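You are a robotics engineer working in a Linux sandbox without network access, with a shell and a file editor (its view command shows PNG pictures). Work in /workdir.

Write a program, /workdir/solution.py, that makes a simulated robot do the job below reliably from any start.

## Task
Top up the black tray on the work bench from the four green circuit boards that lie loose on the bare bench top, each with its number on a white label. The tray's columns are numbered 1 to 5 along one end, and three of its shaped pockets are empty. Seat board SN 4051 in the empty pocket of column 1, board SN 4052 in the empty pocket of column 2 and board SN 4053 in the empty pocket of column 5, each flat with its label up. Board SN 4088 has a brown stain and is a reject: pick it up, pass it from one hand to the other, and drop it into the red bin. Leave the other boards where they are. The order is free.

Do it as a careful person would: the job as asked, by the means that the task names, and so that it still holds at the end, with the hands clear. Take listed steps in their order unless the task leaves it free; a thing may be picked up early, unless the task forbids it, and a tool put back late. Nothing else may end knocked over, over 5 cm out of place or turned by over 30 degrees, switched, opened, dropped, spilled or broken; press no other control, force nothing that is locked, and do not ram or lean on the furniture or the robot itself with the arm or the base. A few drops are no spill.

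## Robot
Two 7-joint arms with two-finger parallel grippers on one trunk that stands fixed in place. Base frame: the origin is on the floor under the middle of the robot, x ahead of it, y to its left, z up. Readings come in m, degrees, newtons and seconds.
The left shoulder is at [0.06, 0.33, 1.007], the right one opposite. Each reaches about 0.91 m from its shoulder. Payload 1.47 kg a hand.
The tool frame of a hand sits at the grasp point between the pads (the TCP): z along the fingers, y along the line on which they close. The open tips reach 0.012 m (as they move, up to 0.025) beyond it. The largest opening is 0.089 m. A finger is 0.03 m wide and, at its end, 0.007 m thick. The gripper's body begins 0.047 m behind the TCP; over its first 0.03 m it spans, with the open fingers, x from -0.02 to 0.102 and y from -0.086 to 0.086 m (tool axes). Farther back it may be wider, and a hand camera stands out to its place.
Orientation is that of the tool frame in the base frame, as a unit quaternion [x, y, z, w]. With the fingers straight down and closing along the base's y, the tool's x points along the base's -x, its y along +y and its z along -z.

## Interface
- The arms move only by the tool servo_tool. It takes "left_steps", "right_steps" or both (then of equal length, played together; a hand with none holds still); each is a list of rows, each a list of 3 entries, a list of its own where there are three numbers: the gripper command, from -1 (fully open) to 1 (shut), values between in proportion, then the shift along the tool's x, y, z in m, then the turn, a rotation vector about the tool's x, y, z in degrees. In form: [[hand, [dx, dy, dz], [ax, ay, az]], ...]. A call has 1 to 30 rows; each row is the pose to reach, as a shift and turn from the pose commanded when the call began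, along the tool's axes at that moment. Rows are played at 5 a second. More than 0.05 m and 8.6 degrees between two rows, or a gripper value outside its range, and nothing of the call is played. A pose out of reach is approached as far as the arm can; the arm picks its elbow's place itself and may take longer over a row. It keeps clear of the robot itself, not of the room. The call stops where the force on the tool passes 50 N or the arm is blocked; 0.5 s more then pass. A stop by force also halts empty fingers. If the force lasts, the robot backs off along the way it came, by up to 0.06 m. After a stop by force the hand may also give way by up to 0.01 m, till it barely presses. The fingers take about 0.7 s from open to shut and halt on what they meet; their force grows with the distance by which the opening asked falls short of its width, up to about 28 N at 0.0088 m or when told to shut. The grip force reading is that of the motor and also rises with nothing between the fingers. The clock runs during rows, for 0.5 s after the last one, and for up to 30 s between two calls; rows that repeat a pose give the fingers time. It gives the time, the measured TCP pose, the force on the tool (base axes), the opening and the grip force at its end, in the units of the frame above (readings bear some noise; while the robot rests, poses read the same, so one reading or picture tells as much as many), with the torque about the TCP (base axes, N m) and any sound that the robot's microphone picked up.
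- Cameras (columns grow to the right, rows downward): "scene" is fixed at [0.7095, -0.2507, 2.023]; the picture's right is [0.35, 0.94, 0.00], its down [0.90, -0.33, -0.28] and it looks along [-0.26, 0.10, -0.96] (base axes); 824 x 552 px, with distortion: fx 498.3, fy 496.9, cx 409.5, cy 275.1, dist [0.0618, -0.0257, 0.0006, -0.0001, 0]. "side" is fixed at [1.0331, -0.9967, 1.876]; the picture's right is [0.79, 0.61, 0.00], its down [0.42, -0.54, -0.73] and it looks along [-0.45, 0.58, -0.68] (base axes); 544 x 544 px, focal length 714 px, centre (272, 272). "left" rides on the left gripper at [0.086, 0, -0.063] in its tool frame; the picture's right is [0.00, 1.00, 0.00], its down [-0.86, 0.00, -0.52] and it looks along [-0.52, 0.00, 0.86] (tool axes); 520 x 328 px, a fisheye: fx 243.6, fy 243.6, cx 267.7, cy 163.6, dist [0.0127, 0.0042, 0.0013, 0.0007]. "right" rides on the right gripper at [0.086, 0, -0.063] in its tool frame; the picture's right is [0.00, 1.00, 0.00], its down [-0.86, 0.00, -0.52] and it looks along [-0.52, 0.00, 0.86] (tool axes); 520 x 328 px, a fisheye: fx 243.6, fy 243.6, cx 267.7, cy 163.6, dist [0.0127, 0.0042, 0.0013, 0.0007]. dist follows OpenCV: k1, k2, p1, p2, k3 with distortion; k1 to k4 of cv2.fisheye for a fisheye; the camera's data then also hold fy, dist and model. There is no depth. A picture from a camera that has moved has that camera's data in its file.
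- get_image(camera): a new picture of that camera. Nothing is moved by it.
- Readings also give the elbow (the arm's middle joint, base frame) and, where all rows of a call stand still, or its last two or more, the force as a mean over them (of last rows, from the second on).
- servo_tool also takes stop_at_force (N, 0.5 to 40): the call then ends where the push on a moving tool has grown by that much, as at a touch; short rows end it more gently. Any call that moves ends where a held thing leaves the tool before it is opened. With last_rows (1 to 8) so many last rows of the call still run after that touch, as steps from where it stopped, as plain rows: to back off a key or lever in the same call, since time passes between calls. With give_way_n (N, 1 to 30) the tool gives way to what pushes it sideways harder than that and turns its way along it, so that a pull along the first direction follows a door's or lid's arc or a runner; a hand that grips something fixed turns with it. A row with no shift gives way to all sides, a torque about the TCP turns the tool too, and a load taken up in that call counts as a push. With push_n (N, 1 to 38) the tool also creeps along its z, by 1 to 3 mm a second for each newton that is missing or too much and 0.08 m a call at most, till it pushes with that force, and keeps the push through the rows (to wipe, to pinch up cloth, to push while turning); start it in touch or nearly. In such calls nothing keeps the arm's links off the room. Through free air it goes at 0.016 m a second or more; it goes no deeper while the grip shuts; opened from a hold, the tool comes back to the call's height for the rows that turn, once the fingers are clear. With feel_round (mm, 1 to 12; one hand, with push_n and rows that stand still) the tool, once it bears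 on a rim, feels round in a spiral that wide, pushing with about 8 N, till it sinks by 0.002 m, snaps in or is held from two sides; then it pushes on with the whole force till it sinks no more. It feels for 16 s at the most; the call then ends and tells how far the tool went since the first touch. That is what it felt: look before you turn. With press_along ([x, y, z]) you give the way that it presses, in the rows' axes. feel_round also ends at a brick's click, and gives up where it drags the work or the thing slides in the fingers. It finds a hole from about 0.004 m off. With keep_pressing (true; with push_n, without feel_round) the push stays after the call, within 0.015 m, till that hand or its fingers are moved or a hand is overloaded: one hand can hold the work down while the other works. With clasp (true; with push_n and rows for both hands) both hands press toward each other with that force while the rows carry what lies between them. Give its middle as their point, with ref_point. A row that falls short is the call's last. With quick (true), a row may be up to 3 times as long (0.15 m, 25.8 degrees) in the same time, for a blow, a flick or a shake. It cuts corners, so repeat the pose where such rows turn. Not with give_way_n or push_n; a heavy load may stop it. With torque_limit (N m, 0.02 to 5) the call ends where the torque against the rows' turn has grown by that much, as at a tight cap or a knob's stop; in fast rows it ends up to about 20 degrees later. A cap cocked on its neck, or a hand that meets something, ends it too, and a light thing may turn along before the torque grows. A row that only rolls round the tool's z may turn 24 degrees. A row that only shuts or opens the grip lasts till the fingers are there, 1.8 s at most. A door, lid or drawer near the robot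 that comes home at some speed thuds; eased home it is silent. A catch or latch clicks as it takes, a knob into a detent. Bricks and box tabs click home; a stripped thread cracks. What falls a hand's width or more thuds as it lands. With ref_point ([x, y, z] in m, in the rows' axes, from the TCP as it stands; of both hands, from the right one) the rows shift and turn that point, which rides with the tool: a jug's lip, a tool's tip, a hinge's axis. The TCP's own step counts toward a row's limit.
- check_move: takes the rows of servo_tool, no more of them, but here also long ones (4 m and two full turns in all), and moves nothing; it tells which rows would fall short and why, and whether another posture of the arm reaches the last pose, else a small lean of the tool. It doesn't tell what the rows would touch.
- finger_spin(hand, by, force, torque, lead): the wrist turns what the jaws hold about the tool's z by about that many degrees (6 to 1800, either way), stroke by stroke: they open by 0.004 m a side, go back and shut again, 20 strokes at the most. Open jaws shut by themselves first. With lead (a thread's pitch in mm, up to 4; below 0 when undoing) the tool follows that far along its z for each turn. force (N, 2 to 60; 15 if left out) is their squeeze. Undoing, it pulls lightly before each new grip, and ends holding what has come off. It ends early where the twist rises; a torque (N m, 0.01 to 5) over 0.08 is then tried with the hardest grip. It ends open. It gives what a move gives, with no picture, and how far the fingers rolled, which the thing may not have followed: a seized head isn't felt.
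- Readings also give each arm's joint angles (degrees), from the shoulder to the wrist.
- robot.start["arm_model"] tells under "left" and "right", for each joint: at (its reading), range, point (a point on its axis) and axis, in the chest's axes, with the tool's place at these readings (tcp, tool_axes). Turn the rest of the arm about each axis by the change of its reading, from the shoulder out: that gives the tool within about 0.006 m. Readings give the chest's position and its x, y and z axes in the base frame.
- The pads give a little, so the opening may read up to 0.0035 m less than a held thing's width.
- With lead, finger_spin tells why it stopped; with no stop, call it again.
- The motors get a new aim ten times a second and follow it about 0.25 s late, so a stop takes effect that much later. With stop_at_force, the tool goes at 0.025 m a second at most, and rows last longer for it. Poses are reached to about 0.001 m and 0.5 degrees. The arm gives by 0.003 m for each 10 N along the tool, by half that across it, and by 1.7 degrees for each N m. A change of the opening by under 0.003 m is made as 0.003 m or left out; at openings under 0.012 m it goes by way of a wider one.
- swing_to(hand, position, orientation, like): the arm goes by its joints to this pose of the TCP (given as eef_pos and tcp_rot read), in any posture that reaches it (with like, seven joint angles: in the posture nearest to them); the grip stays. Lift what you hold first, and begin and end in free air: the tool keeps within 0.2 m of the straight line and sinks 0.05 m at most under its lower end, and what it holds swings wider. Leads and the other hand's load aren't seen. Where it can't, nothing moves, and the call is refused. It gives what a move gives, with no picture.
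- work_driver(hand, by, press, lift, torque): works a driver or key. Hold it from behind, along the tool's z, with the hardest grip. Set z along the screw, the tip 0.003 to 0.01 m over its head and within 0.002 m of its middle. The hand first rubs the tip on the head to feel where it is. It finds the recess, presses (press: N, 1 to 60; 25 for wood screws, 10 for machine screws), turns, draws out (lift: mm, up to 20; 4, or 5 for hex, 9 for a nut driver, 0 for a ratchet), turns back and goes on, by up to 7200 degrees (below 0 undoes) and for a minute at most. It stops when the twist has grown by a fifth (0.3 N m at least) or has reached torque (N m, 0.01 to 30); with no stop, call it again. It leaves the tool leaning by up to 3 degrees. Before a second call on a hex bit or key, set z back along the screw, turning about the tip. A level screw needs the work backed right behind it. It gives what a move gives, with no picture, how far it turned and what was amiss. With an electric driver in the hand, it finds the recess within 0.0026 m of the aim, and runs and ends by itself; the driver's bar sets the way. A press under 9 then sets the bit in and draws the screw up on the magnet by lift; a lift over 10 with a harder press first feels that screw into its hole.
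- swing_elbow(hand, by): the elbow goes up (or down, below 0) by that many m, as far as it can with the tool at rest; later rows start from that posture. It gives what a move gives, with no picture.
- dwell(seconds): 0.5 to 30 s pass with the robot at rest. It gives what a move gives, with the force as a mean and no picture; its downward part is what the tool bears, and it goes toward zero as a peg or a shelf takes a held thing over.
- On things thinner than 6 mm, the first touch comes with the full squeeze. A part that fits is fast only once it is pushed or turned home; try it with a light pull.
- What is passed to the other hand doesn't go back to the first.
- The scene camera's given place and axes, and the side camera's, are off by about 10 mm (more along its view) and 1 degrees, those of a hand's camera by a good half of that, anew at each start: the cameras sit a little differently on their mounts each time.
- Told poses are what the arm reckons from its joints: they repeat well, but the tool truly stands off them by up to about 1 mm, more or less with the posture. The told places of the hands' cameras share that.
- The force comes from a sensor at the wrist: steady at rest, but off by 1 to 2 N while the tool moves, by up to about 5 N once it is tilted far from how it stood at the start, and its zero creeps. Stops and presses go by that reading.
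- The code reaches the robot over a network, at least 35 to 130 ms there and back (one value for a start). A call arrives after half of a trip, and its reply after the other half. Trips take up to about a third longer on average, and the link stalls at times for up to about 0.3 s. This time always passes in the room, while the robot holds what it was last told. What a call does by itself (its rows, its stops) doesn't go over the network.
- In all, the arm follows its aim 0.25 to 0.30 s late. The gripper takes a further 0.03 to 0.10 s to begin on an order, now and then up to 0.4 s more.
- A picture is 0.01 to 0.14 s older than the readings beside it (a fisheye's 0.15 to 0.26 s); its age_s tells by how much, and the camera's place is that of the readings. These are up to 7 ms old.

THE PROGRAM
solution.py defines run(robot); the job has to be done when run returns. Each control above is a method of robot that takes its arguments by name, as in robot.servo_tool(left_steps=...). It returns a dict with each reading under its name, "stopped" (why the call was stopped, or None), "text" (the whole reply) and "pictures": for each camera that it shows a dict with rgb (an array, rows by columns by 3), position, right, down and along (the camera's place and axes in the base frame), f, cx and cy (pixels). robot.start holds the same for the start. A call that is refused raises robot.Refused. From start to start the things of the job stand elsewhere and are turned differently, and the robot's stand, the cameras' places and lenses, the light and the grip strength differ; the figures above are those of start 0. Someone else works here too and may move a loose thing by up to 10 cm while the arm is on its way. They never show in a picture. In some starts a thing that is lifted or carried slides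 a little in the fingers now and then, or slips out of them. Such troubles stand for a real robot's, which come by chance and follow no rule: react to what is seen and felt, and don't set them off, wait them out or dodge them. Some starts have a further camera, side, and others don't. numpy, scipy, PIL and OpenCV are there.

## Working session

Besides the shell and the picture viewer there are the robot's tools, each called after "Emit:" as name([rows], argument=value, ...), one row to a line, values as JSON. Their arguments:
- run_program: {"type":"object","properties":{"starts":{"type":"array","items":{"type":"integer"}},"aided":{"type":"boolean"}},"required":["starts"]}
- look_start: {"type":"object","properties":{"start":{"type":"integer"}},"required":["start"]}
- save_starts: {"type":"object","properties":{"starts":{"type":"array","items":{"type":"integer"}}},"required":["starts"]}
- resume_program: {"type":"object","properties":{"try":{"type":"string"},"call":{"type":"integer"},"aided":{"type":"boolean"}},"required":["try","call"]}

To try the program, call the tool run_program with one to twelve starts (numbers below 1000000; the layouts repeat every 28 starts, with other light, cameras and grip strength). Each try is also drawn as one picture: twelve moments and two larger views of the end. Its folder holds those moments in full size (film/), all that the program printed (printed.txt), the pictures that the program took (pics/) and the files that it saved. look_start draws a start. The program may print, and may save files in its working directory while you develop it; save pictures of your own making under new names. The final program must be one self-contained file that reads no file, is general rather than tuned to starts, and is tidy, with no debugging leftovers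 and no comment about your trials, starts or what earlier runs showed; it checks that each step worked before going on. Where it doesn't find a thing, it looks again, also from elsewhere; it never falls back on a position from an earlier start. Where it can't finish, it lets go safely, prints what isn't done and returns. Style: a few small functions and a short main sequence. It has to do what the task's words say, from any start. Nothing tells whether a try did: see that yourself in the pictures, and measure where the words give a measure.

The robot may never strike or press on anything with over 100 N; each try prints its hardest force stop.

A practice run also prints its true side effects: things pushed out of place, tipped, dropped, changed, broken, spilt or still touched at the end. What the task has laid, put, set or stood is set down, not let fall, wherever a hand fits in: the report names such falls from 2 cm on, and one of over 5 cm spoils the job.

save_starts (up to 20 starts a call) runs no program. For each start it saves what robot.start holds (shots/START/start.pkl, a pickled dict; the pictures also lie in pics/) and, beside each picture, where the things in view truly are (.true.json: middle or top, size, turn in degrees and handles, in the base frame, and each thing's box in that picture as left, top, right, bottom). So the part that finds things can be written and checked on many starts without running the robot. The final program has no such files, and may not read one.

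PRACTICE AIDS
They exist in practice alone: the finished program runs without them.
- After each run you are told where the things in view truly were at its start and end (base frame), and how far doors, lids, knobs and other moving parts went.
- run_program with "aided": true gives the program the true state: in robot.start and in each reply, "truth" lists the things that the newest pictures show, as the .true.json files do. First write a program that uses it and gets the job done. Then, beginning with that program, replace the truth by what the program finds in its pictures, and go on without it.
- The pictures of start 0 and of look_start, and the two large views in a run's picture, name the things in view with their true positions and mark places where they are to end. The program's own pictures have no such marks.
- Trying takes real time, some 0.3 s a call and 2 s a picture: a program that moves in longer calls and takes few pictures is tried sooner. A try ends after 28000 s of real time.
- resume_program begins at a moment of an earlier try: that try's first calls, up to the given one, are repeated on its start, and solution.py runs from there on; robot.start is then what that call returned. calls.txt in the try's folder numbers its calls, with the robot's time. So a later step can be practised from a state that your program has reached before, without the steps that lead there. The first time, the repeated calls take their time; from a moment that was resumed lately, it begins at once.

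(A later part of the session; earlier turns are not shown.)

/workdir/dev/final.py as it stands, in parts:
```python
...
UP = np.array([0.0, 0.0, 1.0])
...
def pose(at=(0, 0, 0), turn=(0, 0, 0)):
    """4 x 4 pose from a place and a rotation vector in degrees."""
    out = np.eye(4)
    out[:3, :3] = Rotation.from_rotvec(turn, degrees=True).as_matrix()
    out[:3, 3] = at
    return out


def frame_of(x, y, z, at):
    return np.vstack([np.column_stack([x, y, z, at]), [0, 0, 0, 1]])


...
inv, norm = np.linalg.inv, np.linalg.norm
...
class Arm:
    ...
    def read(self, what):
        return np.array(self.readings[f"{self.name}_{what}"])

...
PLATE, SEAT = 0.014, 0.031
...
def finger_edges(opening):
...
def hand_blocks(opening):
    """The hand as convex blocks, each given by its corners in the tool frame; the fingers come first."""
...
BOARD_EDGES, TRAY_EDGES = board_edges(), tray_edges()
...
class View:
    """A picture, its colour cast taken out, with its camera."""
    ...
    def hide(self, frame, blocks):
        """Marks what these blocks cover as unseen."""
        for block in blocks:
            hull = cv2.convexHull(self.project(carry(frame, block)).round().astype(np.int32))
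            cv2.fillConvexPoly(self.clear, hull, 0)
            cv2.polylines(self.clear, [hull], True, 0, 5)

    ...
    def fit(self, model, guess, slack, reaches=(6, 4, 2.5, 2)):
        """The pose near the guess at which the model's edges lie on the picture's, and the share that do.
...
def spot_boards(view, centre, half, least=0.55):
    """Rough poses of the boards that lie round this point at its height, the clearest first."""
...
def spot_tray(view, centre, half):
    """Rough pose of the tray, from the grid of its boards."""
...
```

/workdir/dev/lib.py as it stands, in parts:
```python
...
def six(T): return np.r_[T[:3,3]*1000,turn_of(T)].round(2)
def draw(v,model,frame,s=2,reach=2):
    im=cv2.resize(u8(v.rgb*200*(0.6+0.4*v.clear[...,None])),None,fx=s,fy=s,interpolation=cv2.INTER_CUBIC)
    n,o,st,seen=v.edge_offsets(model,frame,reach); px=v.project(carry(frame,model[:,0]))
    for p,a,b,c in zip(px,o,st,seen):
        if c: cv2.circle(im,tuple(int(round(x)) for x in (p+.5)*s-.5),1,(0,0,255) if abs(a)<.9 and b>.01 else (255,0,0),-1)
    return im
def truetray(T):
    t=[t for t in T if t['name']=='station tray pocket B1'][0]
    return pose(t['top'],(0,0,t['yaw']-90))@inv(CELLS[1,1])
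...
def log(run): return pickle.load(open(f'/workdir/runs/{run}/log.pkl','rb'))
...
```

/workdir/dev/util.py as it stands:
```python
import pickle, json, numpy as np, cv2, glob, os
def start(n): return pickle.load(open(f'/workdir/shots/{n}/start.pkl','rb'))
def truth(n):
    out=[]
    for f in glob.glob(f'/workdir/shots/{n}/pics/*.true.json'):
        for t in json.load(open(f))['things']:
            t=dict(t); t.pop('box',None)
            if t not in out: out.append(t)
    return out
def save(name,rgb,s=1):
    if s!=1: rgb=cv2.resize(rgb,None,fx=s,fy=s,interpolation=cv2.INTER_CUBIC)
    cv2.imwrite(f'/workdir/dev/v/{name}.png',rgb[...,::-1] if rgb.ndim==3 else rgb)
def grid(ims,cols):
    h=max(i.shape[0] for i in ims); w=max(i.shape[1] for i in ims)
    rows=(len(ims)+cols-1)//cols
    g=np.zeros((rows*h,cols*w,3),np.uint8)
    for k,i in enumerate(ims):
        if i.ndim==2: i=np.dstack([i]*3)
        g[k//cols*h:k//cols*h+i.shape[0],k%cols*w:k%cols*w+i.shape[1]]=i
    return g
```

Emit:
run_program(starts=[0,9,93,35], aided=true)

```text
start 0: the program ran to its end; ended at 575 s after 372 calls; force stops 2, the hardest at 58 N; side effects: none; picture: runs/012_start0/film.png
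truly, at the start (base frame, m): circuit board middle [0.469, 0.354, 0.887], turned 158.0 degrees; rework bin middle [0.46, -0.452, 0.91], turned 180.0 degrees; circuit board middle [0.533, 0.225, 0.887], turned -175.0 degrees; station tray pocket B1 top [0.61, -0.005, 0.911], turned -90.0 degrees; circuit board middle [0.43, 0.122, 0.887], turned 83.0 degrees; station tray pocket B2 top [0.61, -0.079, 0.911], turned -90.0 degrees; circuit board middle [0.742, -0.493, 0.887], turned -159.0 degrees; station tray pocket A5 top [0.498, -0.299, 0.911], turned -90.0 degrees; circuit board middle [0.498, -0.152, 0.918], turned -91.0 degrees; circuit board middle [0.498, -0.225, 0.918], turned -90.0 degrees; circuit board middle [0.498, -0.078, 0.918], turned -91.0 degrees; circuit board middle [0.498, -0.005, 0.918], turned -90.0 degrees; circuit board middle [0.61, -0.153, 0.918], turned -90.0 degrees; circuit board middle [0.61, -0.225, 0.918], turned -90.0 degrees; circuit board middle [0.61, -0.299, 0.918], turned -89.0 degrees; station tray middle [0.66, -0.152, 0.917], turned -90.0 degrees
truly, at the end (base frame, m): circuit board middle [0.456, -0.13, 0.932], turned 98.0 degrees; rework bin middle [0.46, -0.452, 0.91], turned 180.0 degrees; circuit board middle [0.526, -0.008, 0.932], turned -58.0 degrees; station tray pocket B1 top [0.61, -0.005, 0.911], turned -90.0 degrees; circuit board middle [0.607, 0.009, 0.943], turned 165.0 degrees; station tray pocket B2 top [0.61, -0.079, 0.911], turned -90.0 degrees; circuit board middle [0.742, -0.493, 0.887], turned -159.0 degrees; station tray pocket A5 top [0.498, -0.299, 0.911], turned -90.0 degrees; circuit board middle [0.498, -0.225, 0.918], turned -90.0 degrees; circuit board middle [0.498, -0.152, 0.918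], turned -91.0 degrees; circuit board middle [0.61, -0.225, 0.918], turned -90.0 degrees; circuit board middle [0.498, -0.078, 0.918], turned -91.0 degrees; circuit board middle [0.61, -0.153, 0.918], turned -90.0 degrees; circuit board middle [0.61, -0.299, 0.918], turned -89.0 degrees; station tray middle [0.66, -0.152, 0.917], turned -90.0 degrees; circuit board middle [0.498, -0.005, 0.918], turned -90.0 degrees
truly, parts that move: tester power switch turns from 0 (shut) to 90 (open) degrees: 0 at the start, 0 to 0 on the way, 0 at the end; white near button slides from 0 (shut) to 4 (open) mm: -0 at the start, -0 to -0 on the way, -0 at the end; black far button slides from 0 (shut) to 4 (open) mm: -0 at the start, -0 to -0 on the way, -0 at the end; drive switch turns from 0 (shut) to 90 (open) degrees: 0 at the start, 0 to 0 on the way, 0 at the end; red stop button slides from 0 (shut) to 7 (open) mm: 0 at the start, 0 to 0 on the way, 0 at the end; clamp switch turns from 0 (shut) to 90 (open) degrees: 0 at the start, 0 to 0 on the way, 0 at the end

start 9: the program ran to its end; ended at 233 s after 153 calls; force stops 1, the hardest at 74 N; side effects: none; picture: runs/012_start9/film.png
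truly, at the start (base frame, m): circuit board middle [0.449, 0.451, 0.887], turned -103.0 degrees; rework bin middle [0.46, -0.454, 0.91], turned 180.0 degrees; circuit board middle [0.525, 0.303, 0.887], turned 65.0 degrees; station tray pocket B1 top [0.61, -0.007, 0.911], turned -90.0 degrees; circuit board middle [0.484, 0.138, 0.887], turned 42.0 degrees; station tray pocket B2 top [0.61, -0.081, 0.911], turned -90.0 degrees; circuit board middle [0.816, -0.48, 0.887], turned 123.0 degrees; station tray pocket A5 top [0.498, -0.301, 0.911], turned -90.0 degrees; circuit board middle [0.498, -0.007, 0.918], turned -90.0 degrees; circuit board middle [0.498, -0.08, 0.918], turned -91.0 degrees; circuit board middle [0.498, -0.227, 0.918], turned -90.0 degrees; circuit board middle [0.498, -0.154, 0.918], turned -91.0 degrees; tester power switch middle [0.697, 0.21, 0.966], turned to 0.0 degrees (shut 0.0, open 90.0); circuit board middle [0.61, -0.227, 0.918], turned -90.0 degrees; circuit board middle [0.61, -0.155, 0.918], turned -90.0 degrees; circuit board middle [0.61, -0.301, 0.918], turned -89.0 degrees
truly, at the end (base frame, m): circuit board middle [0.458, 0.08, 0.887], turned -109.0 degrees; rework bin middle [0.46, -0.454, 0.91], turned 180.0 degrees; circuit board middle [0.525, 0.303, 0.887], turned 65.0 degrees; station tray pocket B1 top [0.61, -0.014, 0.911], turned -90.0 degrees; circuit board middle [0.562, -0.079, 0.932], turned 80.0 degrees; station tray pocket B2 top [0.61, -0.087, 0.911], turned -90.0 degrees; circuit board middle [0.816, -0.48, 0.887], turned 123.0 degrees; station tray pocket A5 top [0.5, -0.309, 0.911], turned -90.0 degrees; circuit board middle [0.498, -0.087, 0.918], turned -90.0 degrees; circuit board middle [0.498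, -0.013, 0.918], turned -90.0 degrees; circuit board middle [0.499, -0.161, 0.918], turned -90.0 degrees; circuit board middle [0.5, -0.234, 0.918], turned -89.0 degrees; circuit board middle [0.611, -0.161, 0.918], turned -89.0 degrees; station tray middle [0.661, -0.16, 0.917], turned -90.0 degrees; circuit board middle [0.612, -0.233, 0.918], turned -90.0 degrees; circuit board middle [0.723, -0.086, 0.918], turned -89.0 degrees
truly, parts that move: tester power switch turns from 0 (shut) to 90 (open) degrees: 0 at the start, 0 to 0 on the way, 0 at the end; green start button slides from 0 (shut) to 4 (open) mm: -0 at the start, -0 to -0 on the way, -0 at the end; white near button slides from 0 (shut) to 4 (open) mm: -0 at the start, -0 to -0 on the way, -0 at the end; black far button slides from 0 (shut) to 4 (open) mm: -0 at the start, -0 to -0 on the way, -0 at the end; drive switch turns from 0 (shut) to 90 (open) degrees: 0 at the start, 0 to 0 on the way, 0 at the end; red stop button slides from 0 (shut) to 7 (open) mm: 0 at the start, 0 to 0 on the way, 0 at the end; clamp switch turns from 0 (shut) to 90 (open) degrees: 0 at the start, 0 to 0 on the way, 0 at the end

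start 93: the program ran to its end; ended at 668 s after 413 calls; force stops 0; side effects: station tray was pushed out of place; station tray is still touched; picture: runs/012_start93/film.png
truly, at the start (base frame, m): circuit board middle [0.449, 0.451, 0.887], turned -103.0 degrees; rework bin middle [0.46, -0.454, 0.91], turned 180.0 degrees; circuit board middle [0.525, 0.303, 0.887], turned 65.0 degrees; station tray pocket B1 top [0.61, -0.007, 0.911], turned -90.0 degrees; circuit board middle [0.484, 0.138, 0.887], turned 42.0 degrees; station tray pocket B2 top [0.61, -0.081, 0.911], turned -90.0 degrees; circuit board middle [0.816, -0.48, 0.887], turned 123.0 degrees; station tray pocket A5 top [0.498, -0.301, 0.911], turned -90.0 degrees; circuit board middle [0.498, -0.154, 0.918], turned -91.0 degrees; circuit board middle [0.498, -0.227, 0.918], turned -90.0 degrees; circuit board middle [0.498, -0.08, 0.918], turned -91.0 degrees; circuit board middle [0.498, -0.007, 0.918], turned -90.0 degrees; circuit board middle [0.61, -0.155, 0.918], turned -90.0 degrees; circuit board middle [0.61, -0.227, 0.918], turned -90.0 degrees; circuit board middle [0.61, -0.301, 0.918], turned -89.0 degrees; tester power switch middle [0.697, 0.21, 0.966], turned to 0.0 degrees (shut 0.0, open 90.0)
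truly, at the end (base frame, m): circuit board middle [0.573, 0.445, 0.885], turned 80.0 degrees; rework bin middle [0.46, -0.454, 0.91], turned 180.0 degrees; circuit board middle [0.606, 0.0, 0.926], turned -95.0 degrees; station tray pocket B1 top [0.61, 0.063, 0.911], turned -93.0 degrees; circuit board middle [0.479, 0.171, 0.887], turned 64.0 degrees; station tray pocket B2 top [0.605, -0.01, 0.911], turned -93.0 degrees; circuit board middle [0.816, -0.48, 0.887], turned 123.0 degrees; station tray pocket A5 top [0.481, -0.224, 0.911], turned -93.0 degrees; circuit board middle [0.497, 0.068, 0.918], turned -93.0 degrees; circuit board middle [0.486, -0.153, 0.918], turned -93.0 degrees; circuit board middle [0.594, -0.231, 0.918], turned -92.0 degrees; circuit board middle [0.598, -0.158, 0.918], turned -93.0 degrees; circuit board middle [0.489, -0.079, 0.918], turned -93.0 degrees; circuit board middle [0.602, -0.085, 0.918], turned -93.0 degrees; circuit board middle [0.493, -0.006, 0.918], turned -93.0 degrees; station tray middle [0.651, -0.086, 0.917], turned -93.0 degrees
truly, parts that move: tester power switch turns from 0 (shut) to 90 (open) degrees: 0 at the start, 0 to 0 on the way, 0 at the end; white near button slides from 0 (shut) to 4 (open) mm: -0 at the start, -0 to -0 on the way, -0 at the end; black far button slides from 0 (shut) to 4 (open) mm: -0 at the start, -0 to -0 on the way, -0 at the end; drive switch turns from 0 (shut) to 90 (open) degrees: 0 at the start, 0 to 0 on the way, 0 at the end; red stop button slides from 0 (shut) to 7 (open) mm: 0 at the start, 0 to 0 on the way, 0 at the end; clamp switch turns from 0 (shut) to 90 (open) degrees: 0 at the start, 0 to 0 on the way, 0 at the end; green start button slides from 0 (shut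) to 4 (open) mm: -0 at the start, -0 to -0 on the way, -0 at the end

start 35: the program crashed; ended at 31 s after 20 calls; force stops 0; side effects: none; picture: runs/012_start35/film.png
truly, at the start (base frame, m): circuit board middle [0.475, 0.517, 0.887], turned -107.0 degrees; rework bin middle [0.458, -0.477, 0.91], turned -179.0 degrees; circuit board middle [0.561, 0.343, 0.887], turned -131.0 degrees; station tray pocket B1 top [0.61, 0.04, 0.914], turned -90.0 degrees; circuit board middle [0.559, 0.199, 0.887], turned 120.0 degrees; station tray pocket B2 top [0.61, -0.034, 0.913], turned -90.0 degrees; circuit board middle [0.757, -0.424, 0.887], turned -164.0 degrees; station tray pocket A5 top [0.498, -0.254, 0.911], turned -90.0 degrees; circuit board middle [0.498, -0.18, 0.919], turned -90.0 degrees; circuit board middle [0.498, -0.107, 0.919], turned -91.0 degrees; circuit board middle [0.498, -0.034, 0.92], turned -91.0 degrees; circuit board middle [0.498, 0.04, 0.92], turned -90.0 degrees; circuit board middle [0.61, -0.18, 0.919], turned -90.0 degrees; circuit board middle [0.61, -0.108, 0.919], turned -90.0 degrees; circuit board middle [0.61, -0.254, 0.918], turned -89.0 degrees; station tray middle [0.66, -0.108, 0.919], turned -90.0 degrees
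truly, at the end (base frame, m): circuit board middle [0.475, 0.517, 0.887], turned -107.0 degrees; rework bin middle [0.458, -0.477, 0.91], turned -179.0 degrees; circuit board middle [0.561, 0.343, 0.887], turned -131.0 degrees; station tray pocket B1 top [0.61, 0.04, 0.914], turned -90.0 degrees; circuit board middle [0.559, 0.199, 0.887], turned 120.0 degrees; station tray pocket B2 top [0.61, -0.034, 0.913], turned -90.0 degrees; circuit board middle [0.757, -0.424, 0.887], turned -164.0 degrees; station tray pocket A5 top [0.498, -0.254, 0.911], turned -90.0 degrees; circuit board middle [0.498, -0.18, 0.919], turned -90.0 degrees; circuit board middle [0.498, -0.107, 0.919], turned -91.0 degrees; circuit board middle [0.498, -0.034, 0.92], turned -91.0 degrees; circuit board middle [0.61, -0.18, 0.919], turned -90.0 degrees; circuit board middle [0.61, -0.108, 0.919], turned -90.0 degrees; circuit board middle [0.61, -0.254, 0.918], turned -89.0 degrees; station tray middle [0.66, -0.108, 0.919], turned -90.0 degrees; circuit board middle [0.498, 0.04, 0.92], turned -90.0 degrees
truly, parts that move: green start button slides from 0 (shut) to 4 (open) mm: -0 at the start, -0 to -0 on the way, -0 at the end; white near button slides from 0 (shut) to 4 (open) mm: -0 at the start, -0 to -0 on the way, -0 at the end; black far button slides from 0 (shut) to 4 (open) mm: -0 at the start, -0 to -0 on the way, -0 at the end; drive switch turns from 0 (shut) to 90 (open) degrees: 0 at the start, 0 to 0 on the way, 0 at the end; red stop button slides from 0 (shut) to 7 (open) mm: 0 at the start, 0 to 0 on the way, 0 at the end; clamp switch turns from 0 (shut) to 90 (open) degrees: 0 at the start, 0 to 0 on the way, 0 at the end
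Traceback (most recent call last):
  File "solution.py", line 904, in run
    job.survey(); LOG.append(('scene', 'scene', b.view.lens, {'tray': b.tray}, None))
    ~~~~~~~~~~^^
  File "solution.py", line 709, in survey
    bench.tray = fit_tray(view, rough)
                 ~~~~~~~~^^^^^^^^^^^^^
  File "solution.py", line 529, in fit_tray
    raise Trouble("the tray is not where it was expected")
<run_path>.Trouble: the tray is not where it was expected
```

```bash
cd /workdir; for s in 0 9 93; do echo == $s; cat runs/012_start$s/events.txt; grep -n -i "stop" runs/012_start$s/calls.txt | grep -v stop_at | head -5; done; head -c 600 runs/012_start93/calls.txt; ls runs/012_start35 runs/012_start35/pics
```

```text
== 0
1 from [179. -37.  58.] -146 -> [195. -38.  21.] tilt 0 z [44. 58.]
trouble the left hand did not get there
1 from [  70. -244.   56.] -149 -> [  53. -272.  -26.] tilt 0 z [-1. 12.]
1 from [  70. -190.   56.] -118 -> [  66. -164.   31.] tilt 29 z [30. 94.]
4 from [ 130. -121.   56.] 19 -> [ 141. -145.   20.] tilt 0 z [44. 58.]
trouble there is no way to grip
== 9
1 from [ 218. -605.   56.] -13 -> [ 211. -604.  -23.] tilt 0 z [ 0. 13.]
1 from [ 191. -184.   56.] 0 -> [ 192. -238.  -18.] tilt 7 z [ 0. 27.]
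3 from [ 69. -20.  57.] 140 -> [55.  7.  7.] tilt 0 z [31. 44.]
trouble something is in the left hand's way
trouble the left hand did not get there
== 93
1 from [ 183. -585.   53.] -71 -> [ 192. -594.  -29.] tilt 0 z [-2. 11.]
1 from [ 192. -595.   53.] -58 -> [  99. -599.  -32.] tilt 176 z [-7. 13.]
3 from [  75. -125.   56.] 129 -> [ 79. -91.  19.] tilt 0 z [43. 57.]
6 from [  70. -170.   53.] 0 -> [  64. -189.   18.] tilt 0 z [43. 56.]
9 from [  70. -169.   56.] 0 -> [  63. -154.   13.] tilt 16 z [29. 59.]
trouble something is in the left hand's way
1 0.2 s check_move
2 3.9 s servo_tool
3 4.1 s check_move
4 7.6 s servo_tool
5 7.7 s check_move
6 11.2 s servo_tool
7 11.4 s get_image
8 11.6 s check_move
9 15.3 s servo_tool
10 15.5 s check_move
11 18.9 s servo_tool
12 19.1 s check_move
13 22.6 s servo_tool
14 22.7 s get_image
15 23.0 s get_image
16 24.9 s check_move
17 28.0 s servo_tool
18 28.1 s check_move
19 31.0 s servo_tool
20 31.2 s get_image
21 34.0 s get_image
22 34.4 s check_move
23 37.3 s servo_tool
24 37.4 s check_move
25 40.1 s servo_tool
26 41.6 s servo_tool
27 45.5 s servo_tool
28 45.7 s get_image
29 48.0 s servo_tool
30 49.5 s sruns/012_start35:
calls.txt
film
film.png
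pics
printed.txt
solution.py

runs/012_start35/pics:
000_left.json
000_left.png
000_right.json
000_right.png
000_scene.json
000_scene.png
000_side.json
000_side.png
008_left.json
008_left.png
017_right.json
017_right.png
018_scene.json
018_scene.png
024_right.json
024_right.png
```

View /workdir/runs/012_start93/film.png

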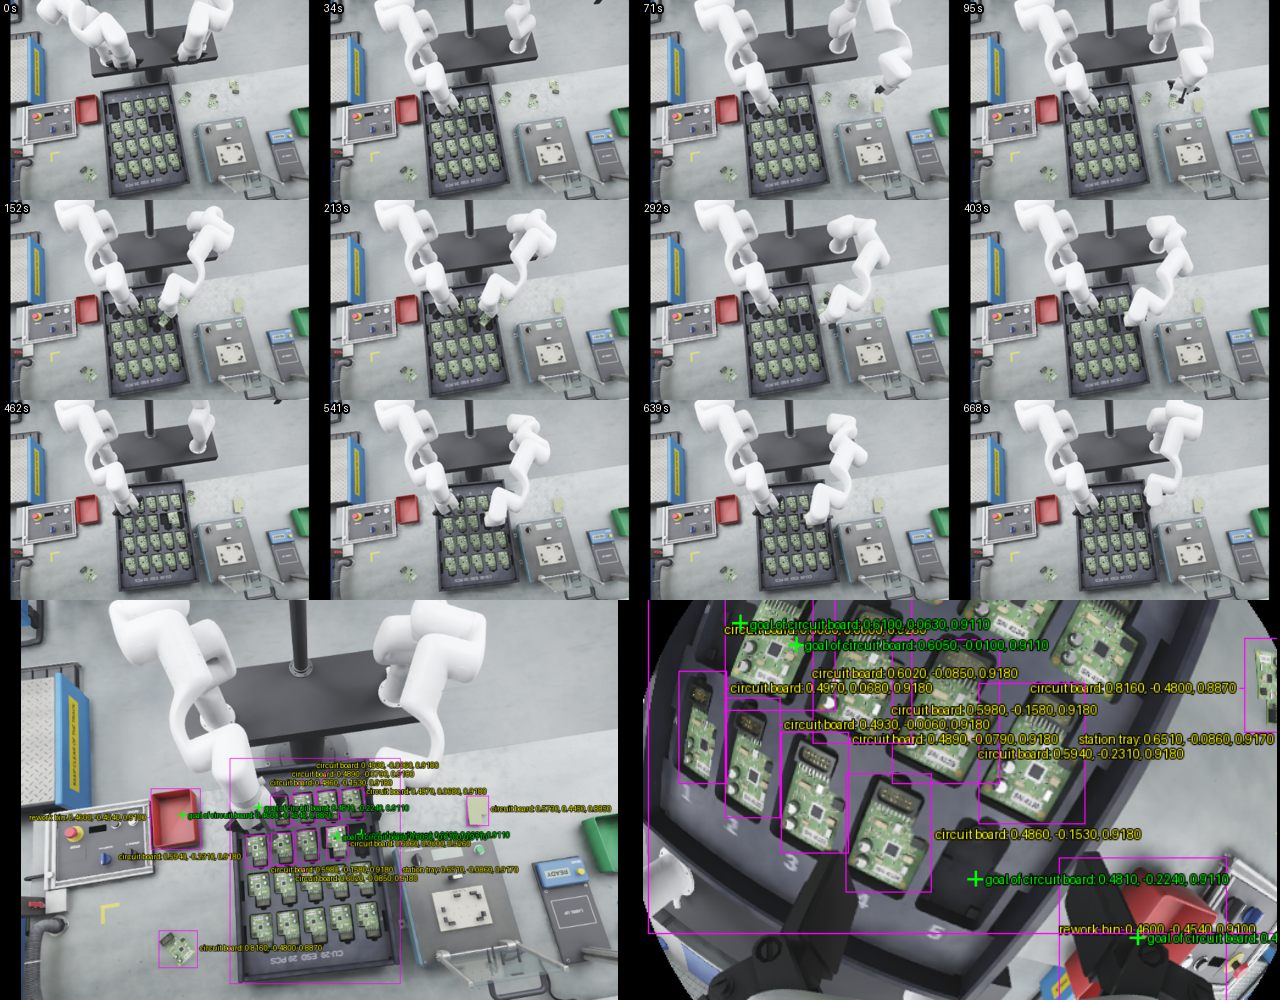

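```bash
cd /workdir/dev
cat > t_d.py <<'E'
from lib import *
ims=[]
for run in ('012_start0','012_start9','012_start93'):
    for i,(tag,cam,pic,rd,tr) in enumerate(log(run)):
        if tag=='drop' and (i==0 or log(run)[i-1][0]=='drop'):
            im=pic['rgb'].copy(); cv2.putText(im,f"{run[4:]} {i} tilt {rd['t']['tilt']}",(5,20),0,.6,(255,255,0),2); ims.append(im)
ims.append(cv2.imread('../runs/012_start35/pics/024_right.png')[...,::-1])
save('g',grid(ims,3))
E
python t_d.py
```

```text
(no output)
```

View /workdir/dev/v/g.png

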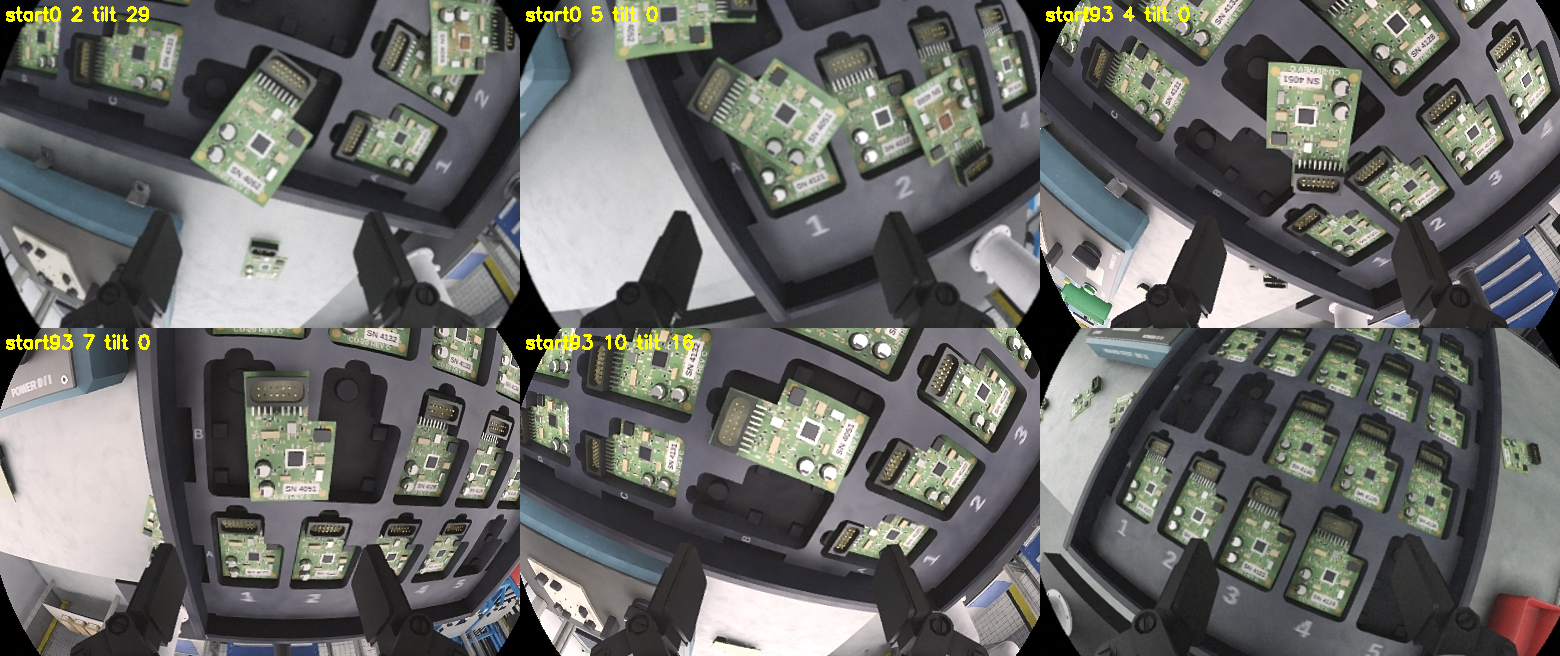

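```bash
cd /workdir/dev; cat >> lib.py <<'E'
def pic(path):
    d=json.load(open(path+'.json')); d['rgb']=cv2.imread(path+'.png')[...,::-1].copy(); return d
E
cat > t_35.py <<'E'
from lib import *
R='../runs/012_start35/pics/'
print(open(R+'024_right.json').read()[:600])
E
python t_35.py; ls ../runs/012_start35/pics/*true* 2>/dev/null | head -3
```

```text
{"position": [0.5033, -0.1523, 1.1513], "right": [0.4046, -0.9144, -0.0043], "down": [-0.889, -0.3923, -0.2358], "along": [0.214, 0.0992, -0.9718], "f": 243.6, "cx": 267.7, "cy": 163.6, "fy": 243.6, "dist": [0.0127, 0.0042, 0.0013, 0.0007], "model": "fisheye", "age_s": 0.17}
```

```bash
cd /workdir/dev; cat > t_35.py <<'E'
from lib import *
R='../runs/012_start35/pics/'
pic=lambda p:{**{k:(np.array(v) if isinstance(v,list) else v) for k,v in json.load(open(p+'.json')).items()},'rgb':cv2.imread(p+'.png')[...,::-1].copy()}
sv=View(pic(R+'018_scene')); rough=spot_tray(sv,np.array([.55,0,.88])+SEAT*UP,(.6,.95))
true=truetray(truth(7)); print('rough err',six(inv(true)@rough))
v=View(pic(R+'017_right'))
C=frame_of([0,1,0],[-.857,0,-.515],[-.515,0,.857],[.086,0,-.063]); T=v.camera@inv(C)
F,sh=v.fit(finger_edges(.0888),T,[6,6,6,.3,.3,.6],(20,12,6,3,2)); m=inv(v.camera)@T@inv(F)@v.camera; print(sh,six(m))
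v=View(pic(R+'024_right'),m); v.hide(v.camera@inv(m)@inv(C),hand_blocks(.0888)[:4])
for g in (true,rough):
    f,sh=v.fit(TRAY_EDGES,g,[8,8,15,1,1,2],(10,6,4,2.5,2)); print(six(inv(true)@f),sh)
guesses = [rough @ pose((x, y, 0)) for x in np.arange(-3, 4) * 0.009 for y in (-0.012, 0, 0.012)]
for f,sh in sorted((v.fit(TRAY_EDGES, guess, [8, 8, 15, 1, 1, 2], (10, 6, 4, 2.5, 2)) for guess in guesses),key=lambda f:-f[1])[:3]: print(six(inv(true)@f),sh)
b=spot_boards(v,true[:3,3]+[-.1,0,0],(.2,.2)); print(len(b)); 
r2=spot_tray(v,rough[:3,3]+[-.1,0,0],(.25,.25)); print('hand rough',six(inv(true)@r2))
save('g',draw(v,TRAY_EDGES,v.fit(TRAY_EDGES,true,[8,8,15,1,1,2],(10,6,4,2.5,2))[0]))
E
python t_35.py
```

```text
rough err [-27.88   1.79  29.66   0.     0.     0.77]
0.9769339431582752 [ 2.02  2.63 -1.73 -0.01 -0.13  0.5 ]
[ 1.64 -0.53 -1.37 -1.02 -0.67  0.02] 0.7277227722772277
[-23.28   1.36  39.7    2.09   0.46  -0.08] 0.2928865322253573
[-59.5   15.52  30.     4.08  -0.48   0.22] 0.3795660844312058
[-2.7  15.49 29.98  4.18 -0.44 -0.11] 0.35375073952552527
[-44.03  15.83  29.83   4.05  -0.58   0.13] 0.3410585967492804
11
hand rough [-114.9    -0.01   -2.      0.      0.      0.05]
```

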